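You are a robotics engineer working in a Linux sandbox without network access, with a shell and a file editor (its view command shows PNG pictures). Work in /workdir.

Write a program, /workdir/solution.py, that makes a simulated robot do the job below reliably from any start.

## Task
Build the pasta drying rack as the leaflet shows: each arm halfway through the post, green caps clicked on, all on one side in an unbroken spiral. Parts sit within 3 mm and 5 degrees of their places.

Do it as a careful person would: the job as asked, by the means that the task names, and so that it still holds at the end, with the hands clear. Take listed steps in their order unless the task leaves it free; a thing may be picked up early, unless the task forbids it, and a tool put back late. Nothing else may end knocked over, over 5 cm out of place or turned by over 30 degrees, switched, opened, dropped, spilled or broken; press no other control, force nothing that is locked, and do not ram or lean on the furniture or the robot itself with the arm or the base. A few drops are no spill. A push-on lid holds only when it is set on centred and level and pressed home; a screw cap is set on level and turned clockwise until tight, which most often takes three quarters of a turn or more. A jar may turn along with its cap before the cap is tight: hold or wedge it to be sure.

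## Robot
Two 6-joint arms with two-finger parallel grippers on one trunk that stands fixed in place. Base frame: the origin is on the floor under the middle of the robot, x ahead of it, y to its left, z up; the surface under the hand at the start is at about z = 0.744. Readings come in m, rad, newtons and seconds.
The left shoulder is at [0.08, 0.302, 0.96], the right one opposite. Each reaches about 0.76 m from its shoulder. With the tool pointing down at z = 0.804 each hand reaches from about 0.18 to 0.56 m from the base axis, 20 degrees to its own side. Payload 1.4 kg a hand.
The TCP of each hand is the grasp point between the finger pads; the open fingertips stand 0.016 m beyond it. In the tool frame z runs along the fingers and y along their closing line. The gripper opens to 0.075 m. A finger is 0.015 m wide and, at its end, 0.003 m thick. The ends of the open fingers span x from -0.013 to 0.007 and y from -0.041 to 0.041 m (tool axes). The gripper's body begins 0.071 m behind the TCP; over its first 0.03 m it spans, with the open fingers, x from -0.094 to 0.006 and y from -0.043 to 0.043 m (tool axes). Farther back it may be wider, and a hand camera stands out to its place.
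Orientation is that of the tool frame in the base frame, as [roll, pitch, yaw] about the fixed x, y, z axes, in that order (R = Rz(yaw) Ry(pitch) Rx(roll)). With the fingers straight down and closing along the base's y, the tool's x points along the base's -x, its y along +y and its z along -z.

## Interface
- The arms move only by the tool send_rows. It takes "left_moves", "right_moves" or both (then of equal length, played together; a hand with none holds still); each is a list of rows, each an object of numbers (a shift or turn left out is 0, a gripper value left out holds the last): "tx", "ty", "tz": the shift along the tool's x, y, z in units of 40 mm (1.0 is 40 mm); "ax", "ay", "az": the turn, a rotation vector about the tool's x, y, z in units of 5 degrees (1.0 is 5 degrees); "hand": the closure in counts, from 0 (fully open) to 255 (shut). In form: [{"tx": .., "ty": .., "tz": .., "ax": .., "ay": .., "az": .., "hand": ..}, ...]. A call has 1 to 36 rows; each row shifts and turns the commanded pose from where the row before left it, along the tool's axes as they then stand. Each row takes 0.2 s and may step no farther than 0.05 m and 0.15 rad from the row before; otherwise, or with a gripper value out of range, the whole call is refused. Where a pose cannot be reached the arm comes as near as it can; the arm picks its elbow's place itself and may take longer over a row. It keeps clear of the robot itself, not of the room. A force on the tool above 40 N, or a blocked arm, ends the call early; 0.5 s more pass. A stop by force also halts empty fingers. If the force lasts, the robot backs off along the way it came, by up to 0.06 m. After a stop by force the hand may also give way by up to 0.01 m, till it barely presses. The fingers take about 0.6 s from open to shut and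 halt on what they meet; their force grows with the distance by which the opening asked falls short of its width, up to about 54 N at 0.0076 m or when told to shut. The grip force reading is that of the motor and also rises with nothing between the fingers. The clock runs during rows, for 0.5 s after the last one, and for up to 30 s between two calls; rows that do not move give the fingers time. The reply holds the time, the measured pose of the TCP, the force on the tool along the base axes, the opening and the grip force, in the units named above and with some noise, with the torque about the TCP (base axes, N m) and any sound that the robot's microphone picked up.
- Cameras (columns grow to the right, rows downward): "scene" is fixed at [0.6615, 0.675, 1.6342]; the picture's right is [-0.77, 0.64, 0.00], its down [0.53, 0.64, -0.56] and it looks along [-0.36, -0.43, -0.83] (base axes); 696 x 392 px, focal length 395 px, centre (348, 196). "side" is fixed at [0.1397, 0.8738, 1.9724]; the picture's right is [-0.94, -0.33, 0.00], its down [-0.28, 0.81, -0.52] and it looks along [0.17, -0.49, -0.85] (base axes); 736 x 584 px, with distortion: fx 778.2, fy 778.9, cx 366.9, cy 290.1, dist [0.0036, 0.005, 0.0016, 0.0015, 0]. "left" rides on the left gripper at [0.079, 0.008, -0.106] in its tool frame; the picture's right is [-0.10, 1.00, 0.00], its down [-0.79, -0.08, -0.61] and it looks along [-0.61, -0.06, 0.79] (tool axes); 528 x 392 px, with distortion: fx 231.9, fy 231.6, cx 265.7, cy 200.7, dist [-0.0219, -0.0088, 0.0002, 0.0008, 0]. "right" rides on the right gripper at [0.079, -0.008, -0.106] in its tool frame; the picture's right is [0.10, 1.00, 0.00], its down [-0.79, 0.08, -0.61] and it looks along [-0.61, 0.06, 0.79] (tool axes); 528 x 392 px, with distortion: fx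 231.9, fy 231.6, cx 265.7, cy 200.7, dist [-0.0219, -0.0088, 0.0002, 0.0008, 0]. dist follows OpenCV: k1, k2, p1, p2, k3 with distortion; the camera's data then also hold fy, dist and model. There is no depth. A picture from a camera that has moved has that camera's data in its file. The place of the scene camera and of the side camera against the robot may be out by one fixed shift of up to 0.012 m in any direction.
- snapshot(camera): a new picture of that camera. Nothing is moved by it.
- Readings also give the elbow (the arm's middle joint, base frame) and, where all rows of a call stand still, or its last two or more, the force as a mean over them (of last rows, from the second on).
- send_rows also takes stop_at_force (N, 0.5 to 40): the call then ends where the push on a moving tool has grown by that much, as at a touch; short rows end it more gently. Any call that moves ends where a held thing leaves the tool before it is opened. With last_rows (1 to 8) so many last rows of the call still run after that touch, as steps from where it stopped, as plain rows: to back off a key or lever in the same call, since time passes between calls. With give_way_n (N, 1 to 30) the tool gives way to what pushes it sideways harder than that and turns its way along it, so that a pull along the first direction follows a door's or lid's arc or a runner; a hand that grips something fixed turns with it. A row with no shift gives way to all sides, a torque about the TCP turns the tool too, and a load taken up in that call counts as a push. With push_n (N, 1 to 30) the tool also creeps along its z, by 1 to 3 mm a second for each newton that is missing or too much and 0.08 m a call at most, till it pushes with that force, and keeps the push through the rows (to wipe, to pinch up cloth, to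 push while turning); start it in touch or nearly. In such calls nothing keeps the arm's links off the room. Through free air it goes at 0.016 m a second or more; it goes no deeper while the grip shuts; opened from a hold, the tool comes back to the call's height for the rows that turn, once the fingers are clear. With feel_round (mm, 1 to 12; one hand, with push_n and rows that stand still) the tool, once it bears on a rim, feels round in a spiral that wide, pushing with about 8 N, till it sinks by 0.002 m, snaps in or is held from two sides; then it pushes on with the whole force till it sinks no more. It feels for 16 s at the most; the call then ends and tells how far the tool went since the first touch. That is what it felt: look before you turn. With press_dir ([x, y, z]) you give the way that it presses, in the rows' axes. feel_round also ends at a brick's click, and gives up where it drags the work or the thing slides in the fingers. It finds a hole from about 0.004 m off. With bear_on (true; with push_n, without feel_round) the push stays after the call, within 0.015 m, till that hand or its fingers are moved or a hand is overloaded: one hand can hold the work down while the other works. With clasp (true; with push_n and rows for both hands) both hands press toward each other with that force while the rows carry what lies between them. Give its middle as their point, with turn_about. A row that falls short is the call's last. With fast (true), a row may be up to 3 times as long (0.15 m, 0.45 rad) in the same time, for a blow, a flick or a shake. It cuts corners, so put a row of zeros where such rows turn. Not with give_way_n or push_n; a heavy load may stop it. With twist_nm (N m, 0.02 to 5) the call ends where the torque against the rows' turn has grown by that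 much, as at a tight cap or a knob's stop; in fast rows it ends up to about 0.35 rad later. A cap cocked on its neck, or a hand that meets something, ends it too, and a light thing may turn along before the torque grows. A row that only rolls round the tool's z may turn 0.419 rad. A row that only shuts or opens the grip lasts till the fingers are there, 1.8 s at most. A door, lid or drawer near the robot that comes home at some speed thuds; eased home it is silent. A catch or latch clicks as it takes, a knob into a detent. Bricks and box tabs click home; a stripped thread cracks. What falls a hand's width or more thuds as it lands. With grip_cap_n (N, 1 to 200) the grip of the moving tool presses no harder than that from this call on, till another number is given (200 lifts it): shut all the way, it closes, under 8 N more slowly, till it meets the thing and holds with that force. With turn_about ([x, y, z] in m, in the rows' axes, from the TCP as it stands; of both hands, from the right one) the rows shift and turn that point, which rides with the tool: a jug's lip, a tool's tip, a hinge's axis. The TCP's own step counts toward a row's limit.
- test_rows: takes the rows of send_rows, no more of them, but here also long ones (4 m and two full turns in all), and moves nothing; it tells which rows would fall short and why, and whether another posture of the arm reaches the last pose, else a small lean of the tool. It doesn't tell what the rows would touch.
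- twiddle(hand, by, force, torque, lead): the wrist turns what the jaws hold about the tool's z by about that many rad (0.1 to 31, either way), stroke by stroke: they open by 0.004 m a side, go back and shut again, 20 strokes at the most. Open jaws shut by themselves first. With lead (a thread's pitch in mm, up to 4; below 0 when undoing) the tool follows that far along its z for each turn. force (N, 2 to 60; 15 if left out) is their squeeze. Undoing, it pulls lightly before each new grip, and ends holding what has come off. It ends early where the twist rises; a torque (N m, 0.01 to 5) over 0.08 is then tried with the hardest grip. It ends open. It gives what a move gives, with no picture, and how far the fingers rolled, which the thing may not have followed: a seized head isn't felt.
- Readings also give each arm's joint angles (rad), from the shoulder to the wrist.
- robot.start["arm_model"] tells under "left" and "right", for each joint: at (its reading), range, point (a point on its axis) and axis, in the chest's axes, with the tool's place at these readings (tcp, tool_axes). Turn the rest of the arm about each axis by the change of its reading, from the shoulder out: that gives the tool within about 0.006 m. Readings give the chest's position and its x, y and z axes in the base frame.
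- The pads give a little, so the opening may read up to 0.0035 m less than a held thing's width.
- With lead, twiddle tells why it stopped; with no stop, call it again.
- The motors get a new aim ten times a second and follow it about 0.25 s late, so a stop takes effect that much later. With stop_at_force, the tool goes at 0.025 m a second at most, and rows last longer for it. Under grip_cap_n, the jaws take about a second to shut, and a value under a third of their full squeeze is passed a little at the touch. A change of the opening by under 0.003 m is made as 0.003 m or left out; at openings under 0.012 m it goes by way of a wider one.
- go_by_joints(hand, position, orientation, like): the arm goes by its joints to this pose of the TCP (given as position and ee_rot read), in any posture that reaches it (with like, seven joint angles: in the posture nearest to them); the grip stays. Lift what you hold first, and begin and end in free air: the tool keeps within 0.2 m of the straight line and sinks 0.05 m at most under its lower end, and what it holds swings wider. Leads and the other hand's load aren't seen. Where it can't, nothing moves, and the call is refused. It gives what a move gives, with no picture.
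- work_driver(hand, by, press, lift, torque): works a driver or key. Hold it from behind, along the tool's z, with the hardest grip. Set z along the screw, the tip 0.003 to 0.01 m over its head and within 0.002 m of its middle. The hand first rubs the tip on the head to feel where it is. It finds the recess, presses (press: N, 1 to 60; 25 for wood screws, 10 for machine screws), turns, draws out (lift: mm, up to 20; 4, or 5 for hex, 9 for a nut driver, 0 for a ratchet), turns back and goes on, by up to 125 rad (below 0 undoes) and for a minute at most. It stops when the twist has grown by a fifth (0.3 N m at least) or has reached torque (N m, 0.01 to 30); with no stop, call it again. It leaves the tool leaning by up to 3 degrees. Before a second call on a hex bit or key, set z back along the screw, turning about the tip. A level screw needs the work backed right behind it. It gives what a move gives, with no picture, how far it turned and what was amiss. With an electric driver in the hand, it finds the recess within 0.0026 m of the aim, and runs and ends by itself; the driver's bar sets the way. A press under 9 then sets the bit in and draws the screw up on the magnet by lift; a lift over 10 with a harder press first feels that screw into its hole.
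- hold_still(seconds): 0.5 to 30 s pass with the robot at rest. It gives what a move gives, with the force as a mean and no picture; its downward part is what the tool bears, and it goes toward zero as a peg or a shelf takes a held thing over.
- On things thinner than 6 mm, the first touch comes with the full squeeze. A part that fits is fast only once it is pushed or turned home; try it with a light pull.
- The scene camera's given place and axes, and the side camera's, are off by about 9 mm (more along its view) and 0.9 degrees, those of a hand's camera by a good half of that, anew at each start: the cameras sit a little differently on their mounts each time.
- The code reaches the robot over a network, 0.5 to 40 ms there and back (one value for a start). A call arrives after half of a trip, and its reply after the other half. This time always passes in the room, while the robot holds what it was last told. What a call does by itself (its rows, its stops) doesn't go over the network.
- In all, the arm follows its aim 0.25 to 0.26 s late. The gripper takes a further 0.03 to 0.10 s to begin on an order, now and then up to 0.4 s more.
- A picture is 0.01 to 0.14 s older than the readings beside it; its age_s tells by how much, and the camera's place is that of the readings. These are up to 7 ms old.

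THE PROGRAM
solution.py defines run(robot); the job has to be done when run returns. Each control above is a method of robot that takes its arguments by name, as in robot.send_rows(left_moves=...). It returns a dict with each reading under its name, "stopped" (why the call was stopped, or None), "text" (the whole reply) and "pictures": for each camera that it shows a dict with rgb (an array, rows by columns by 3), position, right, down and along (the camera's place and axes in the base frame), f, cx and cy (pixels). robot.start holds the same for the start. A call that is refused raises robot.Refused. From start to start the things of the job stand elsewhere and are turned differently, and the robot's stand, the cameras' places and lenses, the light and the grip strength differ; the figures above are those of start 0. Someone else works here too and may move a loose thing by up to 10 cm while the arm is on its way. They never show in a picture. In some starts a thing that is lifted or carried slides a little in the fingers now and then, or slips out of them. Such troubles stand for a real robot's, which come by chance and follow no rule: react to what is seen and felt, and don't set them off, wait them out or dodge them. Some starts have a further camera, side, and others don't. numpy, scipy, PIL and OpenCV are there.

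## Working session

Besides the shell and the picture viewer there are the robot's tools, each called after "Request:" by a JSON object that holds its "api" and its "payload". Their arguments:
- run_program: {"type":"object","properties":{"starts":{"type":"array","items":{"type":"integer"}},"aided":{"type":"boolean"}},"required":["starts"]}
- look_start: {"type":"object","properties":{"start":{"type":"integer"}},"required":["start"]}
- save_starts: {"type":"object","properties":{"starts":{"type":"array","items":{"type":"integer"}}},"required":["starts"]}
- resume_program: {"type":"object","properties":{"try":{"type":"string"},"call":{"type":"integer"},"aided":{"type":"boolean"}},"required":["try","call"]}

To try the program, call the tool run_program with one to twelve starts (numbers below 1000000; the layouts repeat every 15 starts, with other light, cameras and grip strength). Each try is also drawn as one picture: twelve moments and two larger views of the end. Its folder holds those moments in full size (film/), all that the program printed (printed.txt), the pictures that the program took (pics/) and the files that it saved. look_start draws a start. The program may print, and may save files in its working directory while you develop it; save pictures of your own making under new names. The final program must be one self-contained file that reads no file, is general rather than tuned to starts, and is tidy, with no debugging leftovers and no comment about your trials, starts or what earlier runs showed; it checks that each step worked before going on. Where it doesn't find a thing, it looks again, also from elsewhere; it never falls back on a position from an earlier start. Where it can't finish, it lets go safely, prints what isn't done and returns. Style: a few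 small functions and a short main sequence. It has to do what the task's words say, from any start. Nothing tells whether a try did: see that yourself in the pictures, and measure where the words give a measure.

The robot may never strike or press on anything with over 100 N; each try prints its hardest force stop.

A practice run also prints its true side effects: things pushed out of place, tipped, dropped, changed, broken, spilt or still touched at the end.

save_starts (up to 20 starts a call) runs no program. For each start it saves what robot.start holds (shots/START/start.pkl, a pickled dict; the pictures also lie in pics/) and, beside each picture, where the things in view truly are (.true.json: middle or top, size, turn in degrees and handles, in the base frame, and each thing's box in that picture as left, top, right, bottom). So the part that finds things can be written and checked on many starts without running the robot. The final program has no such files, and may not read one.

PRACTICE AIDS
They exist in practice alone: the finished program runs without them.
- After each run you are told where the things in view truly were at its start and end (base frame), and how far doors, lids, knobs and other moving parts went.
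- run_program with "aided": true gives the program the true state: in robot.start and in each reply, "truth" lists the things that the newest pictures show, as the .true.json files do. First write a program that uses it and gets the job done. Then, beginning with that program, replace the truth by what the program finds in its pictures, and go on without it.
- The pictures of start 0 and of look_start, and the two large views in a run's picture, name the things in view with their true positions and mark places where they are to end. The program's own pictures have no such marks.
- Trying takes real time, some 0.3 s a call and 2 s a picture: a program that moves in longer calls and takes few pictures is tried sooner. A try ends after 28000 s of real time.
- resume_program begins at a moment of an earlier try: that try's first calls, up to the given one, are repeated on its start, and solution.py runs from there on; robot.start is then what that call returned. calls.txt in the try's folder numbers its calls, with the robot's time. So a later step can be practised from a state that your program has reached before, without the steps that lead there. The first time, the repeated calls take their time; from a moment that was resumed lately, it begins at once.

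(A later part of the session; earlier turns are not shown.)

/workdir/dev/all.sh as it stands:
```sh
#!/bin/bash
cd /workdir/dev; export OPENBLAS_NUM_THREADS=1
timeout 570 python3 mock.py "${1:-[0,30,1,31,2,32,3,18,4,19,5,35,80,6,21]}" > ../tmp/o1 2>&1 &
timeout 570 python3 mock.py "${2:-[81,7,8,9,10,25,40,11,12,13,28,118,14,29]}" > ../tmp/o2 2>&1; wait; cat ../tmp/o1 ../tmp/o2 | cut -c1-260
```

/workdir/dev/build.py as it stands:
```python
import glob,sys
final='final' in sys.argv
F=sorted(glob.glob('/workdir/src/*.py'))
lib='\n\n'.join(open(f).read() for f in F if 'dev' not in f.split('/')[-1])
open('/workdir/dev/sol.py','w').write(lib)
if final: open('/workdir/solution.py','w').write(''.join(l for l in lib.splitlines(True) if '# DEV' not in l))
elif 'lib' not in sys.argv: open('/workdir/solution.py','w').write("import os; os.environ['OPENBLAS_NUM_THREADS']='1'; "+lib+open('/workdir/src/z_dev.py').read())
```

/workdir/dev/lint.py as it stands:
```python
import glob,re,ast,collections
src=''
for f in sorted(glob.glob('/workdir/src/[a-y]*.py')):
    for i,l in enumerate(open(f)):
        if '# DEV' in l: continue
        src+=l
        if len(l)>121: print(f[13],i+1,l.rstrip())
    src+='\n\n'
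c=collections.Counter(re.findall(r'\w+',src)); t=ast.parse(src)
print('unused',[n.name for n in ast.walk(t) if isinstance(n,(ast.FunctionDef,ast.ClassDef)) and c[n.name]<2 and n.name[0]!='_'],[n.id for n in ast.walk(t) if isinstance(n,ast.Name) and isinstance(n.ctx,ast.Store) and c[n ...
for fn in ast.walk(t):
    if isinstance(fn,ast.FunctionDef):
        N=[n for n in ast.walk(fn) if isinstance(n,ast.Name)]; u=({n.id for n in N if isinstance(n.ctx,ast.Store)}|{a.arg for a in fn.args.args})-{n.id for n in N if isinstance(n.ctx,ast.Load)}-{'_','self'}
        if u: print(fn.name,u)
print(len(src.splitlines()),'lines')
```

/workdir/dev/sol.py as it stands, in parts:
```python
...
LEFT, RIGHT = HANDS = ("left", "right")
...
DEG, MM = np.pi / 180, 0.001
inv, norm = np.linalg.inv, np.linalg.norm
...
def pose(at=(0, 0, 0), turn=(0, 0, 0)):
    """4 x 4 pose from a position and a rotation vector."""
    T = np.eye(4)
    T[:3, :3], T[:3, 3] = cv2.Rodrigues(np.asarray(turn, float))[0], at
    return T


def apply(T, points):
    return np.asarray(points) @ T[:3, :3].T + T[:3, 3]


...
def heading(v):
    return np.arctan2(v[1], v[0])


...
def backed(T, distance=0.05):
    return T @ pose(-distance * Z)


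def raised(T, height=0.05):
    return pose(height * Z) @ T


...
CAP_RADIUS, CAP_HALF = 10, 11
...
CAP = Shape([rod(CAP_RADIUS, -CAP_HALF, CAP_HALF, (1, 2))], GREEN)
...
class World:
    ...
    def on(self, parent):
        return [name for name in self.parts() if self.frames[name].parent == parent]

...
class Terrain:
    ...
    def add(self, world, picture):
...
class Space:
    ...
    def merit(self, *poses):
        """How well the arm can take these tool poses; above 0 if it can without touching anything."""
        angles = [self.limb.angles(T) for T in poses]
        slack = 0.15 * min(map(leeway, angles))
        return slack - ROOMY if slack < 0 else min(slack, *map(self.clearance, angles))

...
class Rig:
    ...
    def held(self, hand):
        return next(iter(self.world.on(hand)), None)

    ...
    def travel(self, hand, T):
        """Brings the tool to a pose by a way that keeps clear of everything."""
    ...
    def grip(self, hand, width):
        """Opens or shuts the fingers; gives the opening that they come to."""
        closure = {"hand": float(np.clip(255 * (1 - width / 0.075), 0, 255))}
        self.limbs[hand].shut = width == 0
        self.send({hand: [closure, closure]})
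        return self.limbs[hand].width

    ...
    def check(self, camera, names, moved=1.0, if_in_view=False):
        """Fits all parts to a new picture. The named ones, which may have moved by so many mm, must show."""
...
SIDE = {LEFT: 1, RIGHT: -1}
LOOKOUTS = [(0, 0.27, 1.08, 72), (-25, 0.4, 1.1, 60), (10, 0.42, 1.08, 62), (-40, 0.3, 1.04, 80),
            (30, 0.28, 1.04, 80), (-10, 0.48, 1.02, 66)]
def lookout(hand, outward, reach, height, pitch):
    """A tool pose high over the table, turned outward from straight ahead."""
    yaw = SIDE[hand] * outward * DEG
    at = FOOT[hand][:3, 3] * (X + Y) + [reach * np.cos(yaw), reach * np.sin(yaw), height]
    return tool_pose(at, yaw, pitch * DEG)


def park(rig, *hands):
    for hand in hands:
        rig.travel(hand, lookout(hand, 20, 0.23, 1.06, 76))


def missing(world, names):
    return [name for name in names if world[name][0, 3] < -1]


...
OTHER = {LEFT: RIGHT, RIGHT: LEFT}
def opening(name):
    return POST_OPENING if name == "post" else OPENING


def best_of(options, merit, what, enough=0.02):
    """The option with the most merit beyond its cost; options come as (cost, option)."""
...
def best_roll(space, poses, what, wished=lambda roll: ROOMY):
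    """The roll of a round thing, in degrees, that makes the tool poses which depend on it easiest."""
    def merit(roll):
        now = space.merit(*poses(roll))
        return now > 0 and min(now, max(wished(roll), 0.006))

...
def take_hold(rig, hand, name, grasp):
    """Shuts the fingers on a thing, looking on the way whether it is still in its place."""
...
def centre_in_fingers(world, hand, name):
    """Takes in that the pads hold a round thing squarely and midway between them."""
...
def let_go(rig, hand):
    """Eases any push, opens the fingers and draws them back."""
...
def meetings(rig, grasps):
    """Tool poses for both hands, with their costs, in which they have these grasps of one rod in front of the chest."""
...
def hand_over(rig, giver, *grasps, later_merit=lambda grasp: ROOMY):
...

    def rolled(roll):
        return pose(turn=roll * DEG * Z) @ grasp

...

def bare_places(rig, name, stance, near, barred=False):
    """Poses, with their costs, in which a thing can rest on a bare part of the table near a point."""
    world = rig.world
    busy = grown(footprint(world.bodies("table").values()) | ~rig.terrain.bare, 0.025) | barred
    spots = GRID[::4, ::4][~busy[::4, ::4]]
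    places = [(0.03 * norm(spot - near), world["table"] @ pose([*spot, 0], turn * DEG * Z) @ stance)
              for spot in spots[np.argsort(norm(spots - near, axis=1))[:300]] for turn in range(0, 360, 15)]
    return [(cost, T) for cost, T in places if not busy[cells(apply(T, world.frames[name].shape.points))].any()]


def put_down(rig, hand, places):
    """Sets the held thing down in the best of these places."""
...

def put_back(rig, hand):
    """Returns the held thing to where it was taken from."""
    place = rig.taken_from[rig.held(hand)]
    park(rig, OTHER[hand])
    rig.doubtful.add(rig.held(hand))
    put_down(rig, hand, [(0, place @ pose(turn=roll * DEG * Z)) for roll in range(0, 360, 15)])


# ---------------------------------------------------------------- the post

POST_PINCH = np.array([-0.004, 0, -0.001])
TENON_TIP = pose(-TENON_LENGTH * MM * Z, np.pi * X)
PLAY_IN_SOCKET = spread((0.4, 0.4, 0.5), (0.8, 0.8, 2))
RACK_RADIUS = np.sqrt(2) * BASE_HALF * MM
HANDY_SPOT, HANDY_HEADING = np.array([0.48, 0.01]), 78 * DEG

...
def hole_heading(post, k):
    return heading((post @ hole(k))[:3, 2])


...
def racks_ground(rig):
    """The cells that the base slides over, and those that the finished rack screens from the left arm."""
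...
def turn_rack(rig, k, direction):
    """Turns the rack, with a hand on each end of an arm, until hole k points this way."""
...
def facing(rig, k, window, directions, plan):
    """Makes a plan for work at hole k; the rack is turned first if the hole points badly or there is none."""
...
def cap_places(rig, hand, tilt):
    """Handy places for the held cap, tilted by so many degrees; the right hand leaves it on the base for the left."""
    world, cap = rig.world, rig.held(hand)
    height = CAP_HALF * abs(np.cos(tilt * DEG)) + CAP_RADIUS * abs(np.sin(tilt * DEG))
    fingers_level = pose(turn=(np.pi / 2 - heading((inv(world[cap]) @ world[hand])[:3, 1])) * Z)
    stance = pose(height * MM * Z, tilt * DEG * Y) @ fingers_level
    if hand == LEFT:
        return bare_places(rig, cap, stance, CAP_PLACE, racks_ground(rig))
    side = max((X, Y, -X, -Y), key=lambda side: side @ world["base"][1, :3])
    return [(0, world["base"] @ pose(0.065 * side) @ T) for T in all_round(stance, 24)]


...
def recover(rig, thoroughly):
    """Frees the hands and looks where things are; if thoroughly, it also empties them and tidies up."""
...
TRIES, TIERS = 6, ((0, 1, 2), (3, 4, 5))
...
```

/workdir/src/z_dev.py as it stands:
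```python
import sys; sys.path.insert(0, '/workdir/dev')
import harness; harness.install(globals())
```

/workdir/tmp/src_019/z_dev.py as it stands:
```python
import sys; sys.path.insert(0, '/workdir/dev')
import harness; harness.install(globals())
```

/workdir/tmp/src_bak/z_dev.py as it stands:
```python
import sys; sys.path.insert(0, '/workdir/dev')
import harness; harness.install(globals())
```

```bash
cd /workdir && dev/e <<'E'
cut('h','def park(rig, *hands):','def missing','''def park(rig, *hands):
    """Takes hands out of the way, to the first place that has room for them and what they hold."""
    for hand in hands:
        space, places = rig.space(hand), [lookout(hand, *place) for place in PARKING + LOOKOUTS]
        rig.travel(hand, next((T for T in places if space.merit(T) > 0.003), places[0]))


''')
sub('h','''LOOKOUTS = [''','''PARKING = [(20, 0.23, 1.06, 76), (25, 0.33, 1.1, 50), (25, 0.37, 1.1, 60)]
LOOKOUTS = [''')
cut('i','''    def rolled(roll):''','def bare_places','''    def taking_grasp():
        def rolled(roll):
            return pose(turn=roll * DEG * Z) @ grasp

        return rolled(best_roll(rig.space(taker, width=opening(name)),
                                lambda roll: (world[name] @ rolled(roll), backed(world[name] @ rolled(roll))),
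                                "take over " + name, wished=lambda roll: later_merit(rolled(roll))))

    park(rig, taker)
    loaded = rig.space(giver)
    options = [(cost, (grasp, tools)) for grasp in grasps for cost, tools in meetings(rig, {giver: held, taker: grasp})]
    grasp, tools = best_of(options, merit, "hand over " + name, 0.018)
    rig.travel(giver, tools[giver])
    rig.check(giver, [name], 3)
    rig.grip(taker, opening(name))
    rig.travel(taker, backed(world[name] @ taking_grasp()))
    rig.check(taker, [name], 2, if_in_view=True)
    take_hold(rig, taker, name, taking_grasp())
    centre_in_fingers(world, taker, name)
    let_go(rig, giver)
    park(rig, giver)


def resting(world, hand, tilt):
    """A stance on the table for the held thing, tilted by so many degrees, in which the fingers close level."""
    name = world.on(hand)[0]
    stance = pose(turn=tilt * DEG * Y) @ pose(turn=(np.pi / 2 - heading((inv(world[name]) @ world[hand])[:3, 1])) * Z)
    return raised(stance, -apply(stance, world.frames[name].shape.points)[:, 2].min())


''')
cut('i','def put_back',None,'''def put_back(rig, hand):
    """Returns the held thing to where it was taken from or else, unless it is the post, lays it near there."""
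    name = rig.held(hand)
    place = rig.taken_from[name]
    park(rig, OTHER[hand])
    rig.doubtful.add(name)
    try:
        put_down(rig, hand, [(0, place @ pose(turn=roll * DEG * Z)) for roll in range(0, 360, 15)])
    except NoWay:
        if name == "post":
            raise
        rig.fallen.add(name)
        put_down(rig, hand, [option for tilt in (90, -90) for option in
                             bare_places(rig, name, resting(rig.world, hand, tilt), place[:2, 3], racks_ground(rig))])
''')
cut('l','''    world, cap = rig.world, rig.held(hand)
    height = CAP_HALF''','''    if hand == LEFT:''','''    world, cap, stance = rig.world, rig.held(hand), resting(rig.world, hand, tilt)
''')
E
grep -n "^CAP\b\|^CAP =\|^ARM =\|def raised" -A3 src/*.py | head -30; cd dev; python3 - <<'E'
from sol import *
for t in (0,90,-90,115,-115):
    print(t,[round(-apply(pose(turn=t*DEG*Y)@pose(turn=r*Z),CAP.points)[:,2].min()/MM,2) for r in (0,.1,.2,.3,.4)],CAP_HALF*abs(np.cos(t*DEG))+CAP_RADIUS*abs(np.sin(t*DEG)))
E
```

```text
src/a_geometry.py:67:def raised(T, height=0.05):
src/a_geometry.py-68-    return pose(height * Z) @ T
src/a_geometry.py-69-
src/a_geometry.py-70-
--
src/b_shapes.py:114:ARM = Shape([rod(ARM_RADIUS, -ARM_TIP, ARM_TIP, (0, 1)),
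src/b_shapes.py-115-             rod(CAP_RADIUS, -ARM_END, 2 * CAP_HALF - ARM_END, (2, 1))], WOOD, weight=0.22)
src/b_shapes.py:116:CAP = Shape([rod(CAP_RADIUS, -CAP_HALF, CAP_HALF, (1, 2))], GREEN)
src/b_shapes.py-117-POST_REST, ARM_REST = cradle(90, 27, 33), cradle(95, 126, 20)
src/b_shapes.py-118-TRUNK = Shape([box((-150, 160), (-430, 430), (700, 855), 20), box((-150, 115), (-380, 380), (855, 890), 20),
src/b_shapes.py-119-               rod(35, 890, 1600, sides=8, spacing=20)])
0 [np.float64(11.0), np.float64(11.0), np.float64(11.0), np.float64(11.0), np.float64(11.0)] 11.0
90 [np.float64(10.0), np.float64(9.97), np.float64(10.0), np.float64(9.92), np.float64(9.92)] 10.0
-90 [np.float64(9.85), np.float64(9.69), np.float64(9.89), np.float64(9.99), np.float64(9.99)] 10.0
115 [np.float64(12.87), np.float64(12.82), np.float64(12.69), np.float64(12.46), np.float64(12.15)] 13.711878749514193
-115 [np.float64(12.32), np.float64(12.59), np.float64(12.77), np.float64(12.86), np.float64(12.85)] 13.711878749514193
```

```bash
cd /workdir && dev/e <<'E'
sub('i','''    """Returns the held thing to where it was taken from or else, unless it is the post, lays it near there."""''','''    """Returns the held thing to where it was taken from, or else lays it near there."""''')
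sub('i','''        if name == "post":
            raise
''','')
cut('k','def facing','    for direction in directions[1:]:','''def facing(rig, k, window, directions, plan):
    """Makes a plan for work at hole k; the rack is turned if the hole points badly or the work keeps failing."""
    if not rig.threaded:
        return plan()
    now = hole_heading(rig.world["post"], k) / DEG
    if not window[0] < now < window[1]:
        turn_rack(rig, k, directions[0] * DEG)
    elif rig.setbacks > 3:
        turn_rack(rig, k, max(directions, key=lambda direction: abs(direction - now)) * DEG)
''')
sub('g','''self.spot, self.clicked, self.doubtful, self.fallen = None, False, set(), set()''','''self.spot, self.clicked, self.setbacks, self.doubtful, self.fallen = None, False, 0, set(), set()''')
sub('m','''    for attempt in range(TRIES):
        try:
            if reason:
                recover(rig, thoroughly=attempt > 2 or attempt > 1 and isinstance(reason, NoWay))
''','''    for attempt in range(TRIES):
        rig.setbacks = attempt
        try:
            if reason:
                recover(rig, thoroughly=attempt > 2 or attempt > 1 and isinstance(reason, NoWay))
''')
E
python3 dev/lint.py; bash dev/all.sh "[0,28,3,80,6,43]" "[81,7,10,103,133,14]"
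```

```text
unused ['run'] []
2641 lines
0 OK t 857 n 421 cpu 59 [440 125  13 240] [(0, 88)] [-41, 40, 8, -122, -47, -9, -9, 40] rake 0 over [] moved 1 low [('take an arm', 6), ('thread arm 5', 6)]
28 OK t 1193 n 551 cpu 108 [470  40  21 214] [(0, 113)] [-66, 40, -130, -83, 40] rake 5 over [15, 15, 16, 16, 12, 12, 12, 12, 16, 16, 12, 12, 16, 16, 12, 12, 14, 14, 12, 12, 16, 16, 12, 12] moved 2 low []
3 OK t 804 n 394 cpu 50 [480   0  37 285] [(0, 38)] [39, 9, 19, -130, -83, 40] rake 0 over [] moved 1 low []
flipped 80 OK t 979 n 463 cpu 53 [515  -9  19 200] [(0, 120)] [-73, 40, -130, -83, 40] rake 3 over [16, 16, 12, 12] moved 3 low []
6 OK t 884 n 433 cpu 59 [475  50  34 240] [(0, 113)] [-66, 40, -130, -84, -9, -9, 40] rake 0 over [] moved 2 low []
flipped 43 OK t 1206 n 568 cpu 104 [470  40  20 214] [(1, 54)] [50, -28, 40, -130, -83, 40] rake 4 over [15, 15, 16, 16, 12, 12, 16, 16, 12, 12, 16, 16, 12, 12, 14, 14, 12, 12, 16, 16, 12, 12] moved 3 low []
81 OK t 1014 n 491 cpu 62 [515  30  38 138] [(1, 53)] [51, -27, 40, -130, -83, 40] rake 1 over [6, 6, 15, 15, 16, 16, 12, 12] moved 3 low [('take over post', 6), ('take over post', 6)]
7 OK t 831 n 403 cpu 44 [490 -34  14 180] [(0, 97)] [-50, 40, -130, -84, 40] rake 0 over [] moved 1 low []
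10 OK t 868 n 418 cpu 54 [495 -14  15 274] [(0, 104)] [-57, 40, -131, -83, 40] rake 0 over [] moved 3 low []
103 OK t 1204 n 569 cpu 117 [475  45  19 214] [(1, 54)] [50, -28, 40, -130, -83, 40] rake 4 over [15, 15, 16, 16, 12, 12, 16, 16, 12, 12, 16, 16, 12, 12, 14, 14, 12, 12, 14, 14, 12, 12] moved 3 low [('take an arm', 4)]
133 OK t 1183 n 569 cpu 106 [480  40  22 216] [(1, 54)] [50, -28, 40, -130, -83, 40] rake 2 over [15, 15, 16, 16, 12, 12, 16, 16, 12, 12, 16, 16, 12, 12, 16, 16, 12, 12, 16, 16, 12, 12] moved 4 low [('move cap 2', 5), ('move cap 2', 5), ('take an arm', 6)]
14 OK t 857 n 413 cpu 44 [520  10  21 227] [(0, 101)] [-54, 40, -130, -84, 40] rake 0 over [] moved 2 low []
```

```bash
cd /workdir && python3 dev/build.py final && grep -n "DEV\|LOG\|TRACE\|CHECKPOINT\|MOCK\|open(\|print(" solution.py; head -40 solution.py; wc solution.py; python3 -c "import solution"
```

```text
798:def footprint(bodies, corner=GRID[0, 0], size=GRID.shape[:2]):
843:        inner = footprint([(shape, pose(turn=turn * Z) @ T) for shape, T in bodies], -half * CELL, (2 * half + 1,) * 2)
878:    floor = BASE_THICK * MM * footprint([(BASE, world["base"])])
880:    materials[..., BLUE] += materials[..., WOOD] * grown(footprint(world.bodies("table").values()), 0.02)
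899:            line = footprint([(ARM, pose(turn=turn * Z) @ LYING)], -30 * CELL, (61, 61))
909:    taken = footprint(body for other, body in cleared.bodies("table").items()
915:        if share > needed and taken[footprint(trial.bodies(name).values())].mean() < 0.4:
992:        self.bare |= grown(footprint(world.bodies("table").values()), 0.015)
1724:    busy = grown(footprint(world.bodies("table").values()) | ~rig.terrain.bare, 0.025) | barred
1915:    room = distance_to(footprint(others) | (rig.terrain.height > 0.025)) - RACK_RADIUS
1923:    way = hull(footprint([(BASE, pose([*share * (rig.spot - rig.world["base"][:2, 3]), 0]) @ rig.world["base"])
2429:    room = distance_to(footprint(body for name, body in rig.world.bodies("table").items() if name not in CAPS))
2635:        print("The rack is built.")
2637:        print(f"Gave up: {setback}.")
2638:        print("Not done:", ", ".join(" ".join([*step.__name__.split("_"), *map(str, args)]) for step, *args in to_do))
"""Builds the pasta drying rack: post into the base, six arms through the post, a cap on each."""
import contextlib
import copy
import functools
import itertools

import cv2
import numpy as np
from scipy.optimize import least_squares
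from scipy.spatial import ConvexHull
from scipy.spatial.transform import Rotation

LEFT, RIGHT = HANDS = ("left", "right")
X, Y, Z = np.eye(3)
DEG, MM = np.pi / 180, 0.001
inv, norm = np.linalg.inv, np.linalg.norm


class Setback(Exception):
    """A step did not work out."""


class NoWay(Setback):
    """As things stand, the hands cannot do a step."""


# ---------------------------------------------------------------- poses

def unit(v):
    return v / np.maximum(norm(v, axis=-1, keepdims=True), 1e-12)


def pose(at=(0, 0, 0), turn=(0, 0, 0)):
    """4 x 4 pose from a position and a rotation vector."""
    T = np.eye(4)
    T[:3, :3], T[:3, 3] = cv2.Rodrigues(np.asarray(turn, float))[0], at
    return T


def apply(T, points):
  2639  15543 127095 solution.py
```

Request:
{"api": "run_program", "payload": {"starts": [615,616,617,618,619,620,621,622,625,627,628,629]}}

```text
start 615: the program ran to its end; ended at 1135 s after 808 calls; force stops 0; side effects: none; picture: runs/028_start615/film.png
truly, at the start (base frame, m): drying rack base middle [0.411, 0.176, 0.761], turned -17.0 degrees; drying rack post middle [0.414, 0.342, 0.776], turned -95.0 degrees; drying rack arm middle [0.377, -0.06, 0.763], turned -76.0 degrees; drying rack arm middle [0.388, -0.104, 0.763], turned -76.0 degrees; drying rack arm middle [0.398, -0.147, 0.763], turned -76.0 degrees; drying rack arm middle [0.409, -0.192, 0.763], turned -76.0 degrees; drying rack arm middle [0.419, -0.235, 0.763], turned -76.0 degrees; drying rack arm middle [0.43, -0.278, 0.763], turned -76.0 degrees; arm end cap middle [0.418, 0.414, 0.754], turned -100.0 degrees; arm end cap middle [0.322, 0.543, 0.754], turned -92.0 degrees; arm end cap middle [0.532, 0.529, 0.754], turned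 78.0 degrees; arm end cap middle [0.436, 0.46, 0.754], turned -40.0 degrees; arm end cap middle [0.492, 0.413, 0.754], turned -110.0 degrees; arm end cap middle [0.568, 0.252, 0.754], turned 35.0 degrees; dowel rest middle [0.407, -0.168, 0.753], turned -76.0 degrees; post rest middle [0.424, 0.341, 0.76], turned -95.0 degrees
truly, at the end (base frame, m): drying rack base middle [0.436, 0.131, 0.761], turned -112.0 degrees; drying rack post middle [0.436, 0.131, 0.9], turned 159.0 degrees; drying rack arm middle [0.432, 0.131, 0.9], turned -93.0 degrees; drying rack arm middle [0.433, 0.129, 0.924], turned -64.0 degrees; drying rack arm middle [0.439, 0.128, 1.02], turned 54.0 degrees; drying rack arm middle [0.433, 0.126, 0.948], turned -36.0 degrees; drying rack arm middle [0.438, 0.127, 0.996], turned 23.0 degrees; drying rack arm middle [0.436, 0.127, 0.972], turned -5.0 degrees; arm end cap middle [0.552, 0.188, 0.924], turned -64.0 degrees; arm end cap middle [0.386, 0.249, 0.996], turned 23.0 degrees; arm end cap middle [0.565, 0.123, 0.9], turned 87.0 degrees; arm end cap middle [0.511, 0.234, 0.948], turned -36.0 degrees; arm end cap middle [0.448, 0.259, 0.972], turned 175.0 degrees; arm end cap middle [0.33, 0.206, 1.02], turned -126.0 degrees; brass grinder nut middle [0.388, -0.425, 0.752], turned -95.0 degrees; white burr ring middle [0.3, -0.513, 0.752], turned -95.0 degrees
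The rack is built.

start 616: the program ran to its end; ended at 1161 s after 818 calls; force stops 0; side effects: none; picture: runs/028_start616/film.png
truly, at the start (base frame, m): drying rack base middle [0.481, -0.048, 0.757], turned -155.0 degrees; drying rack post middle [0.406, 0.14, 0.772], turned -87.0 degrees; drying rack arm middle [0.535, -0.258, 0.759], turned -105.0 degrees; drying rack arm middle [0.524, -0.302, 0.759], turned -105.0 degrees; drying rack arm middle [0.513, -0.345, 0.759], turned -105.0 degrees; drying rack arm middle [0.501, -0.389, 0.759], turned -105.0 degrees; drying rack arm middle [0.49, -0.432, 0.759], turned -105.0 degrees; drying rack arm middle [0.479, -0.475, 0.759], turned -105.0 degrees; arm end cap middle [0.403, 0.265, 0.75], turned -6.0 degrees; arm end cap middle [0.552, 0.29, 0.75], turned -41.0 degrees; arm end cap middle [0.624, 0.331, 0.75], turned -95.0 degrees; arm end cap middle [0.278, 0.054, 0.75], turned -65.0 degrees; arm end cap middle [0.486, 0.299, 0.75], turned 74.0 degrees; arm end cap middle [0.593, 0.21, 0.75], turned -97.0 degrees; dowel rest middle [0.511, -0.368, 0.749], turned -105.0 degrees; post rest middle [0.415, 0.14, 0.755], turned -87.0 degrees
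truly, at the end (base frame, m): drying rack base middle [0.482, -0.039, 0.757], turned 157.0 degrees; drying rack post middle [0.482, -0.039, 0.895], turned 157.0 degrees; drying rack arm middle [0.479, -0.038, 0.896], turned -98.0 degrees; drying rack arm middle [0.478, -0.041, 0.92], turned -69.0 degrees; drying rack arm middle [0.479, -0.042, 0.944], turned -40.0 degrees; drying rack arm middle [0.482, -0.043, 0.968], turned -8.0 degrees; drying rack arm middle [0.483, -0.042, 0.992], turned 23.0 degrees; drying rack arm middle [0.485, -0.041, 1.016], turned 50.0 degrees; arm end cap middle [0.383, 0.045, 1.016], turned 50.0 degrees; arm end cap middle [0.565, 0.059, 0.944], turned -40.0 degrees; arm end cap middle [0.431, 0.081, 0.992], turned 23.0 degrees; arm end cap middle [0.501, 0.089, 0.968], turned -8.0 degrees; arm end cap middle [0.602, 0.008, 0.92], turned 112.0 degrees; arm end cap middle [0.611, -0.056, 0.896], turned -98.0 degrees; dowel rest middle [0.511, -0.367, 0.749], turned -105.0 degrees; post rest middle [0.415, 0.14, 0.755], turned -87.0 degrees
The rack is built.

start 617: the program ran to its end; ended at 429 s after 325 calls; force stops 0; side effects: none; picture: runs/028_start617/film.png
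truly, at the start (base frame, m): drying rack base middle [0.566, 0.045, 0.759], turned 1.0 degrees; drying rack post middle [0.525, 0.253, 0.774], turned -86.0 degrees; drying rack arm middle [0.602, -0.121, 0.761], turned -81.0 degrees; drying rack arm middle [0.609, -0.166, 0.761], turned -81.0 degrees; drying rack arm middle [0.616, -0.209, 0.761], turned -81.0 degrees; drying rack arm middle [0.624, -0.254, 0.761], turned -81.0 degrees; drying rack arm middle [0.631, -0.298, 0.761], turned -81.0 degrees; drying rack arm middle [0.638, -0.342, 0.761], turned -81.0 degrees; arm end cap middle [0.458, 0.428, 0.752], turned -79.0 degrees; arm end cap middle [0.626, 0.328, 0.752], turned -48.0 degrees; arm end cap middle [0.426, 0.088, 0.752], turned -4.0 degrees; arm end cap middle [0.562, 0.329, 0.752], turned -153.0 degrees; arm end cap middle [0.597, 0.189, 0.752], turned 119.0 degrees; arm end cap middle [0.447, 0.181, 0.752], turned 39.0 degrees; post rest middle [0.535, 0.253, 0.757], turned -86.0 degrees; brass grinder nut middle [0.573, -0.536, 0.749], turned -86.0 degrees
truly, at the end (base frame, m): drying rack base middle [0.51, 0.035, 0.759], turned 4.0 degrees; drying rack post middle [0.51, 0.035, 0.897], turned -86.0 degrees; drying rack arm middle [0.576, 0.061, 0.784], turned -173.0 degrees; drying rack arm middle [0.61, -0.167, 0.761], turned -80.0 degrees; drying rack arm middle [0.617, -0.212, 0.761], turned -80.0 degrees; drying rack arm middle [0.625, -0.256, 0.761], turned -80.0 degrees; drying rack arm middle [0.632, -0.301, 0.761], turned -80.0 degrees; drying rack arm middle [0.64, -0.345, 0.761], turned -80.0 degrees; arm end cap middle [0.458, 0.428, 0.752], turned -79.0 degrees; arm end cap middle [0.626, 0.328, 0.752], turned -48.0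 degrees; arm end cap middle [0.516, 0.413, 0.752], turned 40.0 degrees; arm end cap middle [0.562, 0.329, 0.752], turned -153.0 degrees; arm end cap middle [0.456, 0.373, 0.752], turned 149.0 degrees; arm end cap middle [0.517, 0.354, 0.752], turned 55.0 degrees; post rest middle [0.534, 0.253, 0.757], turned -86.0 degrees
Gave up: arm 0 did not show where expected.
Not done: mount arm 1, mount arm 2, mount cap 2, mount cap 1, mount cap 0, mount arm 3, mount arm 4, mount arm 5, mount cap 5, mount cap 4, mount cap 3, true up

start 618: the program ran to its end; ended at 1143 s after 842 calls; force stops 0; side effects: none; picture: runs/028_start618/film.png
truly, at the start (base frame, m): drying rack base middle [0.483, 0.0, 0.754], turned -67.0 degrees; drying rack post middle [0.398, 0.228, 0.769], turned -104.0 degrees; drying rack arm middle [0.411, -0.216, 0.756], turned -94.0 degrees; drying rack arm middle [0.408, -0.26, 0.756], turned -94.0 degrees; drying rack arm middle [0.404, -0.304, 0.756], turned -94.0 degrees; drying rack arm middle [0.401, -0.35, 0.756], turned -94.0 degrees; drying rack arm middle [0.397, -0.394, 0.756], turned -94.0 degrees; drying rack arm middle [0.394, -0.439, 0.756], turned -94.0 degrees; arm end cap middle [0.496, 0.31, 0.747], turned -89.0 degrees; arm end cap middle [0.556, 0.324, 0.747], turned 138.0 degrees; arm end cap middle [0.304, 0.164, 0.747], turned 86.0 degrees; arm end cap middle [0.372, 0.407, 0.747], turned 28.0 degrees; arm end cap middle [0.443, 0.362, 0.747], turned -179.0 degrees; arm end cap middle [0.712, 0.296, 0.747], turned 152.0 degrees; post rest middle [0.408, 0.225, 0.753], turned -104.0 degrees; dowel rest middle [0.406, -0.328, 0.746], turned -94.0 degrees
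truly, at the end (base frame, m): drying rack base middle [0.49, 0.001, 0.754], turned -112.0 degrees; drying rack post middle [0.49, 0.002, 0.893], turned 158.0 degrees; drying rack arm middle [0.487, 0.002, 0.894], turned -95.0 degrees; drying rack arm middle [0.487, 0.001, 0.918], turned -67.0 degrees; drying rack arm middle [0.488, -0.001, 0.942], turned -38.0 degrees; drying rack arm middle [0.49, -0.002, 0.966], turned -6.0 degrees; drying rack arm middle [0.492, -0.001, 0.99], turned 24.0 degrees; drying rack arm middle [0.493, -0.001, 1.014], turned 52.0 degrees; arm end cap middle [0.62, -0.01, 0.894], turned -95.0 degrees; arm end cap middle [0.57, 0.103, 0.942], turned 142.0 degrees; arm end cap middle [0.504, 0.13, 0.966], turned 174.0 degrees; arm end cap middle [0.61, 0.053, 0.918], turned -67.0 degrees; arm end cap middle [0.437, 0.12, 0.99], turned -156.0 degrees; arm end cap middle [0.388, 0.081, 1.014], turned -128.0 degrees; dowel rest middle [0.407, -0.328, 0.746], turned -94.0 degrees; post rest middle [0.408, 0.226, 0.753], turned -104.0 degrees
The rack is built.

start 619: the program ran to its end; ended at 1360 s after 991 calls; force stops 0; side effects: none; picture: runs/028_start619/film.png
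truly, at the start (base frame, m): drying rack base middle [0.505, 0.083, 0.755], turned 93.0 degrees; drying rack post middle [0.451, 0.248, 0.77], turned -89.0 degrees; drying rack arm middle [0.431, -0.081, 0.757], turned -86.0 degrees; drying rack arm middle [0.435, -0.126, 0.757], turned -86.0 degrees; drying rack arm middle [0.438, -0.17, 0.757], turned -86.0 degrees; drying rack arm middle [0.441, -0.216, 0.757], turned -86.0 degrees; drying rack arm middle [0.444, -0.26, 0.757], turned -86.0 degrees; drying rack arm middle [0.448, -0.305, 0.757], turned -86.0 degrees; arm end cap middle [0.656, 0.317, 0.748], turned -142.0 degrees; arm end cap middle [0.717, 0.362, 0.748], turned -159.0 degrees; arm end cap middle [0.339, 0.103, 0.748], turned -164.0 degrees; arm end cap middle [0.291, 0.071, 0.748], turned -68.0 degrees; arm end cap middle [0.508, 0.365, 0.748], turned -96.0 degrees; arm end cap middle [0.337, 0.382, 0.748], turned 2.0 degrees; post rest middle [0.461, 0.247, 0.753], turned -89.0 degrees; brass grinder nut middle [0.411, -0.535, 0.745], turned -92.0 degrees
truly, at the end (base frame, m): drying rack base middle [0.439, 0.074, 0.755], turned -21.0 degrees; drying rack post middle [0.439, 0.074, 0.893], turned 159.0 degrees; drying rack arm middle [0.434, 0.075, 0.894], turned -98.0 degrees; drying rack arm middle [0.436, 0.073, 0.918], turned -65.0 degrees; drying rack arm middle [0.437, 0.071, 0.942], turned -36.0 degrees; drying rack arm middle [0.44, 0.071, 0.99], turned 25.0 degrees; drying rack arm middle [0.439, 0.071, 0.966], turned -6.0 degrees; drying rack arm middle [0.442, 0.072, 1.014], turned 54.0 degrees; arm end cap middle [0.566, 0.056, 0.894], turned 82.0 degrees; arm end cap middle [0.335, 0.151, 1.014], turned 54.0 degrees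; arm end cap middle [0.557, 0.129, 0.918], turned -65.0 degrees; arm end cap middle [0.515, 0.18, 0.942], turned 145.0 degrees; arm end cap middle [0.384, 0.191, 0.99], turned 25.0 degrees; arm end cap middle [0.453, 0.204, 0.966], turned -6.0 degrees; brass grinder nut middle [0.411, -0.535, 0.745], turned -92.0 degrees; post rest middle [0.461, 0.247, 0.753], turned -89.0 degrees
The rack is built.

start 620: the program ran to its end; ended at 1395 s after 1039 calls; force stops 0; side effects: none; picture: runs/028_start620/film.png
truly, at the start (base frame, m): drying rack base middle [0.515, 0.052, 0.749], turned 15.0 degrees; drying rack post middle [0.4, 0.277, 0.764], turned -93.0 degrees; drying rack arm middle [0.502, -0.189, 0.751], turned -96.0 degrees; drying rack arm middle [0.498, -0.234, 0.751], turned -96.0 degrees; drying rack arm middle [0.493, -0.278, 0.751], turned -96.0 degrees; drying rack arm middle [0.489, -0.323, 0.751], turned -96.0 degrees; drying rack arm middle [0.485, -0.367, 0.751], turned -96.0 degrees; drying rack arm middle [0.48, -0.412, 0.751], turned -96.0 degrees; arm end cap middle [0.532, 0.398, 0.742], turned 80.0 degrees; arm end cap middle [0.676, 0.334, 0.742], turned -147.0 degrees; arm end cap middle [0.636, 0.433, 0.742], turned -166.0 degrees; arm end cap middle [0.718, 0.259, 0.742], turned 112.0 degrees; arm end cap middle [0.466, 0.481, 0.742], turned -112.0 degrees; arm end cap middle [0.405, 0.393, 0.742], turned 169.0 degrees; white burr ring middle [0.375, -0.637, 0.74], turned -90.0 degrees; pale grinder crown middle [0.475, -0.621, 0.75], turned -90.0 degrees
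truly, at the end (base frame, m): drying rack base middle [0.513, 0.043, 0.749], turned -98.0 degrees; drying rack post middle [0.513, 0.043, 0.887], turned 174.0 degrees; drying rack arm middle [0.504, 0.041, 0.888], turned -79.0 degrees; drying rack arm middle [0.507, 0.037, 0.912], turned -50.0 degrees; drying rack arm middle [0.512, 0.039, 0.936], turned -22.0 degrees; drying rack arm middle [0.514, 0.039, 0.961], turned 10.0 degrees; drying rack arm middle [0.516, 0.039, 0.984], turned 39.0 degrees; drying rack arm middle [0.515, 0.042, 1.008], turned 67.0 degrees; arm end cap middle [0.609, 0.123, 0.912], turned 130.0 degrees; arm end cap middle [0.432, 0.143, 0.984], turned -141.0 degrees; arm end cap middle [0.392, 0.093, 1.008], turned -113.0 degrees; arm end cap middle [0.705, 0.25, 0.742], turned 113.0 degrees; arm end cap middle [0.561, 0.163, 0.936], turned 158.0 degrees; arm end cap middle [0.635, 0.067, 0.888], turned 101.0 degrees; post rest middle [0.409, 0.276, 0.747], turned -93.0 degrees; dowel rest middle [0.495, -0.301, 0.741], turned -96.0 degrees
Gave up: no way to take a cap.
Not done: mount cap 3, true up

start 621: the program ran to its end; ended at 1302 s after 934 calls; force stops 0; side effects: none; picture: runs/028_start621/film.png
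truly, at the start (base frame, m): drying rack base middle [0.569, 0.041, 0.766], turned -172.0 degrees; drying rack post middle [0.527, 0.201, 0.781], turned -84.0 degrees; drying rack arm middle [0.537, -0.21, 0.768], turned -71.0 degrees; drying rack arm middle [0.552, -0.253, 0.768], turned -71.0 degrees; drying rack arm middle [0.566, -0.295, 0.768], turned -71.0 degrees; drying rack arm middle [0.581, -0.338, 0.768], turned -71.0 degrees; drying rack arm middle [0.596, -0.38, 0.768], turned -71.0 degrees; drying rack arm middle [0.611, -0.422, 0.768], turned -71.0 degrees; arm end cap middle [0.703, 0.083, 0.759], turned -176.0 degrees; arm end cap middle [0.402, 0.394, 0.759], turned 150.0 degrees; arm end cap middle [0.702, 0.266, 0.759], turned -11.0 degrees; arm end cap middle [0.559, 0.271, 0.759], turned 57.0 degrees; arm end cap middle [0.411, -0.055, 0.759], turned -134.0 degrees; arm end cap middle [0.499, 0.39, 0.759], turned -15.0 degrees; white burr ring middle [0.521, -0.689, 0.757], turned -86.0 degrees; post rest middle [0.537, 0.202, 0.764], turned -84.0 degrees
truly, at the end (base frame, m): drying rack base middle [0.524, 0.016, 0.766], turned 67.0 degrees; drying rack post middle [0.524, 0.016, 0.904], turned 158.0 degrees; drying rack arm middle [0.52, 0.017, 0.905], turned -97.0 degrees; drying rack arm middle [0.522, 0.015, 0.929], turned -68.0 degrees; drying rack arm middle [0.521, 0.013, 0.953], turned -39.0 degrees; drying rack arm middle [0.524, 0.012, 0.977], turned -7.0 degrees; drying rack arm middle [0.525, 0.013, 1.001], turned 25.0 degrees; drying rack arm middle [0.527, 0.014, 1.025], turned 55.0 degrees; arm end cap middle [0.418, 0.091, 1.025], turned -125.0 degrees; arm end cap middle [0.645, 0.065, 0.929], turned 112.0 degrees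; arm end cap middle [0.47, 0.135, 1.001], turned 25.0 degrees; arm end cap middle [0.652, 0.001, 0.905], turned 83.0 degrees; arm end cap middle [0.541, 0.144, 0.977], turned -7.0 degrees; arm end cap middle [0.605, 0.117, 0.953], turned -39.0 degrees; post rest middle [0.537, 0.202, 0.764], turned -84.0 degrees; dowel rest middle [0.578, -0.315, 0.758], turned -71.0 degrees
The rack is built.

start 622: the program ran to its end; ended at 1193 s after 876 calls; force stops 0; side effects: none; picture: runs/028_start622/film.png
truly, at the start (base frame, m): drying rack base middle [0.601, -0.087, 0.753], turned 82.0 degrees; drying rack post middle [0.531, 0.155, 0.768], turned -88.0 degrees; drying rack arm middle [0.532, -0.264, 0.755], turned -88.0 degrees; drying rack arm middle [0.534, -0.309, 0.755], turned -88.0 degrees; drying rack arm middle [0.536, -0.353, 0.755], turned -88.0 degrees; drying rack arm middle [0.537, -0.399, 0.755], turned -88.0 degrees; drying rack arm middle [0.539, -0.443, 0.755], turned -88.0 degrees; drying rack arm middle [0.541, -0.488, 0.755], turned -88.0 degrees; arm end cap middle [0.611, 0.084, 0.746], turned -45.0 degrees; arm end cap middle [0.696, 0.256, 0.746], turned -148.0 degrees; arm end cap middle [0.613, 0.389, 0.746], turned 151.0 degrees; arm end cap middle [0.544, 0.243, 0.746], turned -66.0 degrees; arm end cap middle [0.426, 0.378, 0.746], turned 28.0 degrees; arm end cap middle [0.425, 0.26, 0.746], turned 36.0 degrees; brass grinder nut middle [0.493, -0.631, 0.743], turned -92.0 degrees; white burr ring middle [0.409, -0.722, 0.744], turned -92.0 degrees
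truly, at the end (base frame, m): drying rack base middle [0.497, -0.032, 0.753], turned -23.0 degrees; drying rack post middle [0.497, -0.032, 0.891], turned 159.0 degrees; drying rack arm middle [0.493, -0.031, 0.892], turned -94.0 degrees; drying rack arm middle [0.495, -0.033, 0.916], turned -67.0 degrees; drying rack arm middle [0.495, -0.035, 0.94], turned -37.0 degrees; drying rack arm middle [0.497, -0.036, 0.964], turned -7.0 degrees; drying rack arm middle [0.499, -0.036, 0.988], turned 24.0 degrees; drying rack arm middle [0.501, -0.034, 1.012], turned 53.0 degrees; arm end cap middle [0.626, -0.04, 0.892], turned -94.0 degrees; arm end cap middle [0.513, 0.096, 0.964], turned -7.0 degrees; arm end cap middle [0.395, 0.047, 1.012], turned -127.0 degrees; arm end cap middle [0.618, 0.019, 0.916], turned -67.0 degrees; arm end cap middle [0.444, 0.085, 0.988], turned 24.0 degrees; arm end cap middle [0.575, 0.072, 0.94], turned -37.0 degrees; dowel rest middle [0.54, -0.376, 0.745], turned -88.0 degrees
The rack is built.

start 625: the program ran to its end; ended at 1484 s after 1107 calls; force stops 0; side effects: none; picture: runs/028_start625/film.png
truly, at the start (base frame, m): drying rack base middle [0.543, -0.024, 0.766], turned -91.0 degrees; drying rack post middle [0.518, 0.262, 0.781], turned -76.0 degrees; drying rack arm middle [0.436, -0.202, 0.768], turned -77.0 degrees; drying rack arm middle [0.446, -0.246, 0.768], turned -77.0 degrees; drying rack arm middle [0.456, -0.289, 0.768], turned -77.0 degrees; drying rack arm middle [0.466, -0.333, 0.768], turned -77.0 degrees; drying rack arm middle [0.476, -0.376, 0.768], turned -77.0 degrees; drying rack arm middle [0.486, -0.42, 0.768], turned -77.0 degrees; arm end cap middle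 [0.702, 0.27, 0.759], turned -155.0 degrees; arm end cap middle [0.532, 0.38, 0.759], turned -31.0 degrees; arm end cap middle [0.411, 0.11, 0.759], turned -152.0 degrees; arm end cap middle [0.352, 0.117, 0.759], turned 20.0 degrees; arm end cap middle [0.476, 0.142, 0.759], turned -21.0 degrees; arm end cap middle [0.554, 0.152, 0.759], turned -161.0 degrees; dowel rest middle [0.465, -0.31, 0.758], turned -77.0 degrees; post rest middle [0.528, 0.264, 0.765], turned -76.0 degrees
truly, at the end (base frame, m): drying rack base middle [0.527, -0.009, 0.766], turned 157.0 degrees; drying rack post middle [0.527, -0.009, 0.905], turned 159.0 degrees; drying rack arm middle [0.523, -0.009, 0.906], turned -97.0 degrees; drying rack arm middle [0.523, -0.01, 0.93], turned -68.0 degrees; drying rack arm middle [0.524, -0.013, 0.954], turned -38.0 degrees; drying rack arm middle [0.526, -0.014, 0.978], turned -8.0 degrees; drying rack arm middle [0.529, -0.013, 1.002], turned 25.0 degrees; drying rack arm middle [0.531, -0.012, 1.026], turned 56.0 degrees; arm end cap middle [0.544, 0.118, 0.978], turned 172.0 degrees; arm end cap middle [0.422, 0.063, 1.026], turned 56.0 degrees; arm end cap middle [0.655, -0.025, 0.906], turned -97.0 degrees; arm end cap middle [0.473, 0.108, 1.002], turned 25.0 degrees; arm end cap middle [0.606, 0.092, 0.954], turned -38.0 degrees; arm end cap middle [0.647, 0.04, 0.93], turned 112.0 degrees; dowel rest middle [0.465, -0.311, 0.758], turned -76.0 degrees; brass grinder nut middle [0.448, -0.574, 0.757], turned -94.0 degrees
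The rack is built.

start 627: the program ran to its end; ended at 1240 s after 924 calls; force stops 0; side effects: none; picture: runs/028_start627/film.png
truly, at the start (base frame, m): drying rack base middle [0.622, -0.093, 0.767], turned -112.0 degrees; drying rack post middle [0.567, 0.128, 0.782], turned -108.0 degrees; drying rack arm middle [0.581, -0.279, 0.769], turned -102.0 degrees; drying rack arm middle [0.572, -0.323, 0.769], turned -102.0 degrees; drying rack arm middle [0.563, -0.367, 0.769], turned -102.0 degrees; drying rack arm middle [0.554, -0.411, 0.769], turned -102.0 degrees; drying rack arm middle [0.545, -0.455, 0.769], turned -102.0 degrees; drying rack arm middle [0.535, -0.499, 0.769], turned -102.0 degrees; arm end cap middle [0.49, 0.267, 0.76], turned 59.0 degrees; arm end cap middle [0.715, 0.241, 0.76], turned -74.0 degrees; arm end cap middle [0.547, 0.253, 0.76], turned 156.0 degrees; arm end cap middle [0.411, -0.08, 0.76], turned 95.0 degrees; arm end cap middle [0.407, 0.238, 0.76], turned -174.0 degrees; arm end cap middle [0.446, -0.015, 0.76], turned 31.0 degrees; dowel rest middle [0.562, -0.39, 0.759], turned -102.0 degrees; brass grinder nut middle [0.545, -0.7, 0.757], turned -91.0 degrees
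truly, at the end (base frame, m): drying rack base middle [0.481, -0.036, 0.767], turned 158.0 degrees; drying rack post middle [0.481, -0.036, 0.905], turned 159.0 degrees; drying rack arm middle [0.477, -0.036, 0.906], turned -93.0 degrees; drying rack arm middle [0.478, -0.037, 0.93], turned -67.0 degrees; drying rack arm middle [0.478, -0.039, 0.954], turned -37.0 degrees; drying rack arm middle [0.48, -0.041, 0.978], turned -6.0 degrees; drying rack arm middle [0.483, -0.04, 1.002], turned 25.0 degrees; drying rack arm middle [0.484, -0.039, 1.026], turned 52.0 degrees; arm end cap middle [0.426, 0.08, 1.002], turned -155.0 degrees; arm end cap middle [0.601, 0.016, 0.93], turned -67.0 degrees; arm end cap middle [0.379, 0.042, 1.026], turned -128.0 degrees; arm end cap middle [0.61, -0.044, 0.906], turned 87.0 degrees; arm end cap middle [0.495, 0.092, 0.978], turned 174.0 degrees; arm end cap middle [0.558, 0.067, 0.954], turned -37.0 degrees; dowel rest middle [0.563, -0.392, 0.759], turned -101.0 degrees
The rack is built.

start 628: the program ran to its end; ended at 1302 s after 922 calls; force stops 0; side effects: none; picture: runs/028_start628/film.png
truly, at the start (base frame, m): drying rack base middle [0.429, -0.028, 0.751], turned 54.0 degrees; drying rack post middle [0.419, 0.16, 0.766], turned -84.0 degrees; drying rack arm middle [0.447, -0.236, 0.753], turned -74.0 degrees; drying rack arm middle [0.459, -0.279, 0.753], turned -74.0 degrees; drying rack arm middle [0.471, -0.322, 0.753], turned -74.0 degrees; drying rack arm middle [0.484, -0.366, 0.753], turned -74.0 degrees; drying rack arm middle [0.496, -0.408, 0.753], turned -74.0 degrees; drying rack arm middle [0.508, -0.452, 0.753], turned -74.0 degrees; arm end cap middle [0.34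, 0.261, 0.744], turned -99.0 degrees; arm end cap middle [0.541, 0.269, 0.744], turned -84.0 degrees; arm end cap middle [0.592, 0.219, 0.744], turned 14.0 degrees; arm end cap middle [0.391, 0.257, 0.744], turned -23.0 degrees; arm end cap middle [0.604, 0.025, 0.744], turned -92.0 degrees; arm end cap middle [0.248, 0.374, 0.744], turned -139.0 degrees; dowel rest middle [0.481, -0.343, 0.743], turned -74.0 degrees; post rest middle [0.428, 0.161, 0.75], turned -84.0 degrees
truly, at the end (base frame, m): drying rack base middle [0.452, -0.021, 0.751], turned -22.0 degrees; drying rack post middle [0.452, -0.021, 0.89], turned 160.0 degrees; drying rack arm middle [0.448, -0.02, 0.891], turned -93.0 degrees; drying rack arm middle [0.448, -0.022, 0.915], turned -66.0 degrees; drying rack arm middle [0.45, -0.024, 0.939], turned -36.0 degrees; drying rack arm middle [0.452, -0.024, 0.963], turned -6.0 degrees; drying rack arm middle [0.455, -0.023, 1.011], turned -127.0 degrees; drying rack arm middle [0.454, -0.024, 0.987], turned 26.0 degrees; arm end cap middle [0.396, 0.096, 0.987], turned 26.0 degrees; arm end cap middle [0.349, 0.057, 1.011], turned 53.0 degrees; arm end cap middle [0.57, 0.033, 0.915], turned -66.0 degrees; arm end cap middle [0.582, -0.027, 0.891], turned -93.0 degrees; arm end cap middle [0.529, 0.083, 0.939], turned -36.0 degrees; arm end cap middle [0.466, 0.108, 0.963], turned 174.0 degrees; dowel rest middle [0.476, -0.359, 0.743], turned -81.0 degrees; post rest middle [0.428, 0.161, 0.75], turned -84.0 degrees
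  return _methods._mean(a, axis=axis, dtype=dtype,
  ret = ret.dtype.type(ret / rcount)
The rack is built.

start 629: the program ran to its end; ended at 1227 s after 872 calls; force stops 0; side effects: none; picture: runs/028_start629/film.png
truly, at the start (base frame, m): drying rack base middle [0.509, 0.012, 0.754], turned -94.0 degrees; drying rack post middle [0.451, 0.206, 0.769], turned -76.0 degrees; drying rack arm middle [0.49, -0.25, 0.756], turned -113.0 degrees; drying rack arm middle [0.473, -0.291, 0.756], turned -113.0 degrees; drying rack arm middle [0.456, -0.332, 0.756], turned -113.0 degrees; drying rack arm middle [0.438, -0.374, 0.756], turned -113.0 degrees; drying rack arm middle [0.42, -0.415, 0.756], turned -113.0 degrees; drying rack arm middle [0.403, -0.456, 0.756], turned -113.0 degrees; arm end cap middle [0.33, -0.058, 0.747], turned 8.0 degrees; arm end cap middle [0.43, 0.315, 0.747], turned 139.0 degrees; arm end cap middle [0.352, 0.115, 0.747], turned -133.0 degrees; arm end cap middle [0.608, 0.353, 0.747], turned -179.0 degrees; arm end cap middle [0.404, 0.413, 0.747], turned 47.0 degrees; arm end cap middle [0.544, 0.29, 0.747], turned 110.0 degrees; post rest middle [0.461, 0.207, 0.753], turned -76.0 degrees; dowel rest middle [0.45, -0.354, 0.746], turned -113.0 degrees
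truly, at the end (base frame, m): drying rack base middle [0.488, 0.016, 0.754], turned 157.0 degrees; drying rack post middle [0.488, 0.016, 0.893], turned 159.0 degrees; drying rack arm middle [0.484, 0.016, 0.894], turned -97.0 degrees; drying rack arm middle [0.485, 0.015, 0.918], turned -68.0 degrees; drying rack arm middle [0.486, 0.014, 0.942], turned -38.0 degrees; drying rack arm middle [0.487, 0.012, 0.966], turned -7.0 degrees; drying rack arm middle [0.489, 0.014, 0.99], turned 25.0 degrees; drying rack arm middle [0.49, 0.014, 1.014], turned 54.0 degrees; arm end cap middle [0.617, 0.0, 0.894], turned 83.0 degrees; arm end cap middle [0.503, 0.145, 0.966], turned 173.0 degrees; arm end cap middle [0.382, 0.092, 1.014], turned 54.0 degrees; arm end cap middle [0.569, 0.118, 0.942], turned 142.0 degrees; arm end cap middle [0.608, 0.065, 0.918], turned -68.0 degrees; arm end cap middle [0.433, 0.134, 0.99], turned -155.0 degrees; dowel rest middle [0.45, -0.354, 0.746], turned -113.0 degrees; post rest middle [0.46, 0.208, 0.753], turned -76.0 degrees
The rack is built.
```

```bash
cd /workdir; ls runs/028_start617 | head; ls runs/028_start617/pics | wc -l; ls runs/028_start617/pics | head -5; grep -n -i "stop\|left the tool\|thud\|heard" runs/028_start617/calls.txt | cut -c1-200 | head -20; head -3 runs/028_start617/calls.txt | cut -c1-300
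```

```text
calls.txt
film
film.png
pics
printed.txt
solution.py
220
000_left.json
000_left.png
000_right.json
000_right.png
000_scene.json
1 1.0 s go_by_joints
2 3.3 s send_rows
3 4.1 s go_by_joints
```

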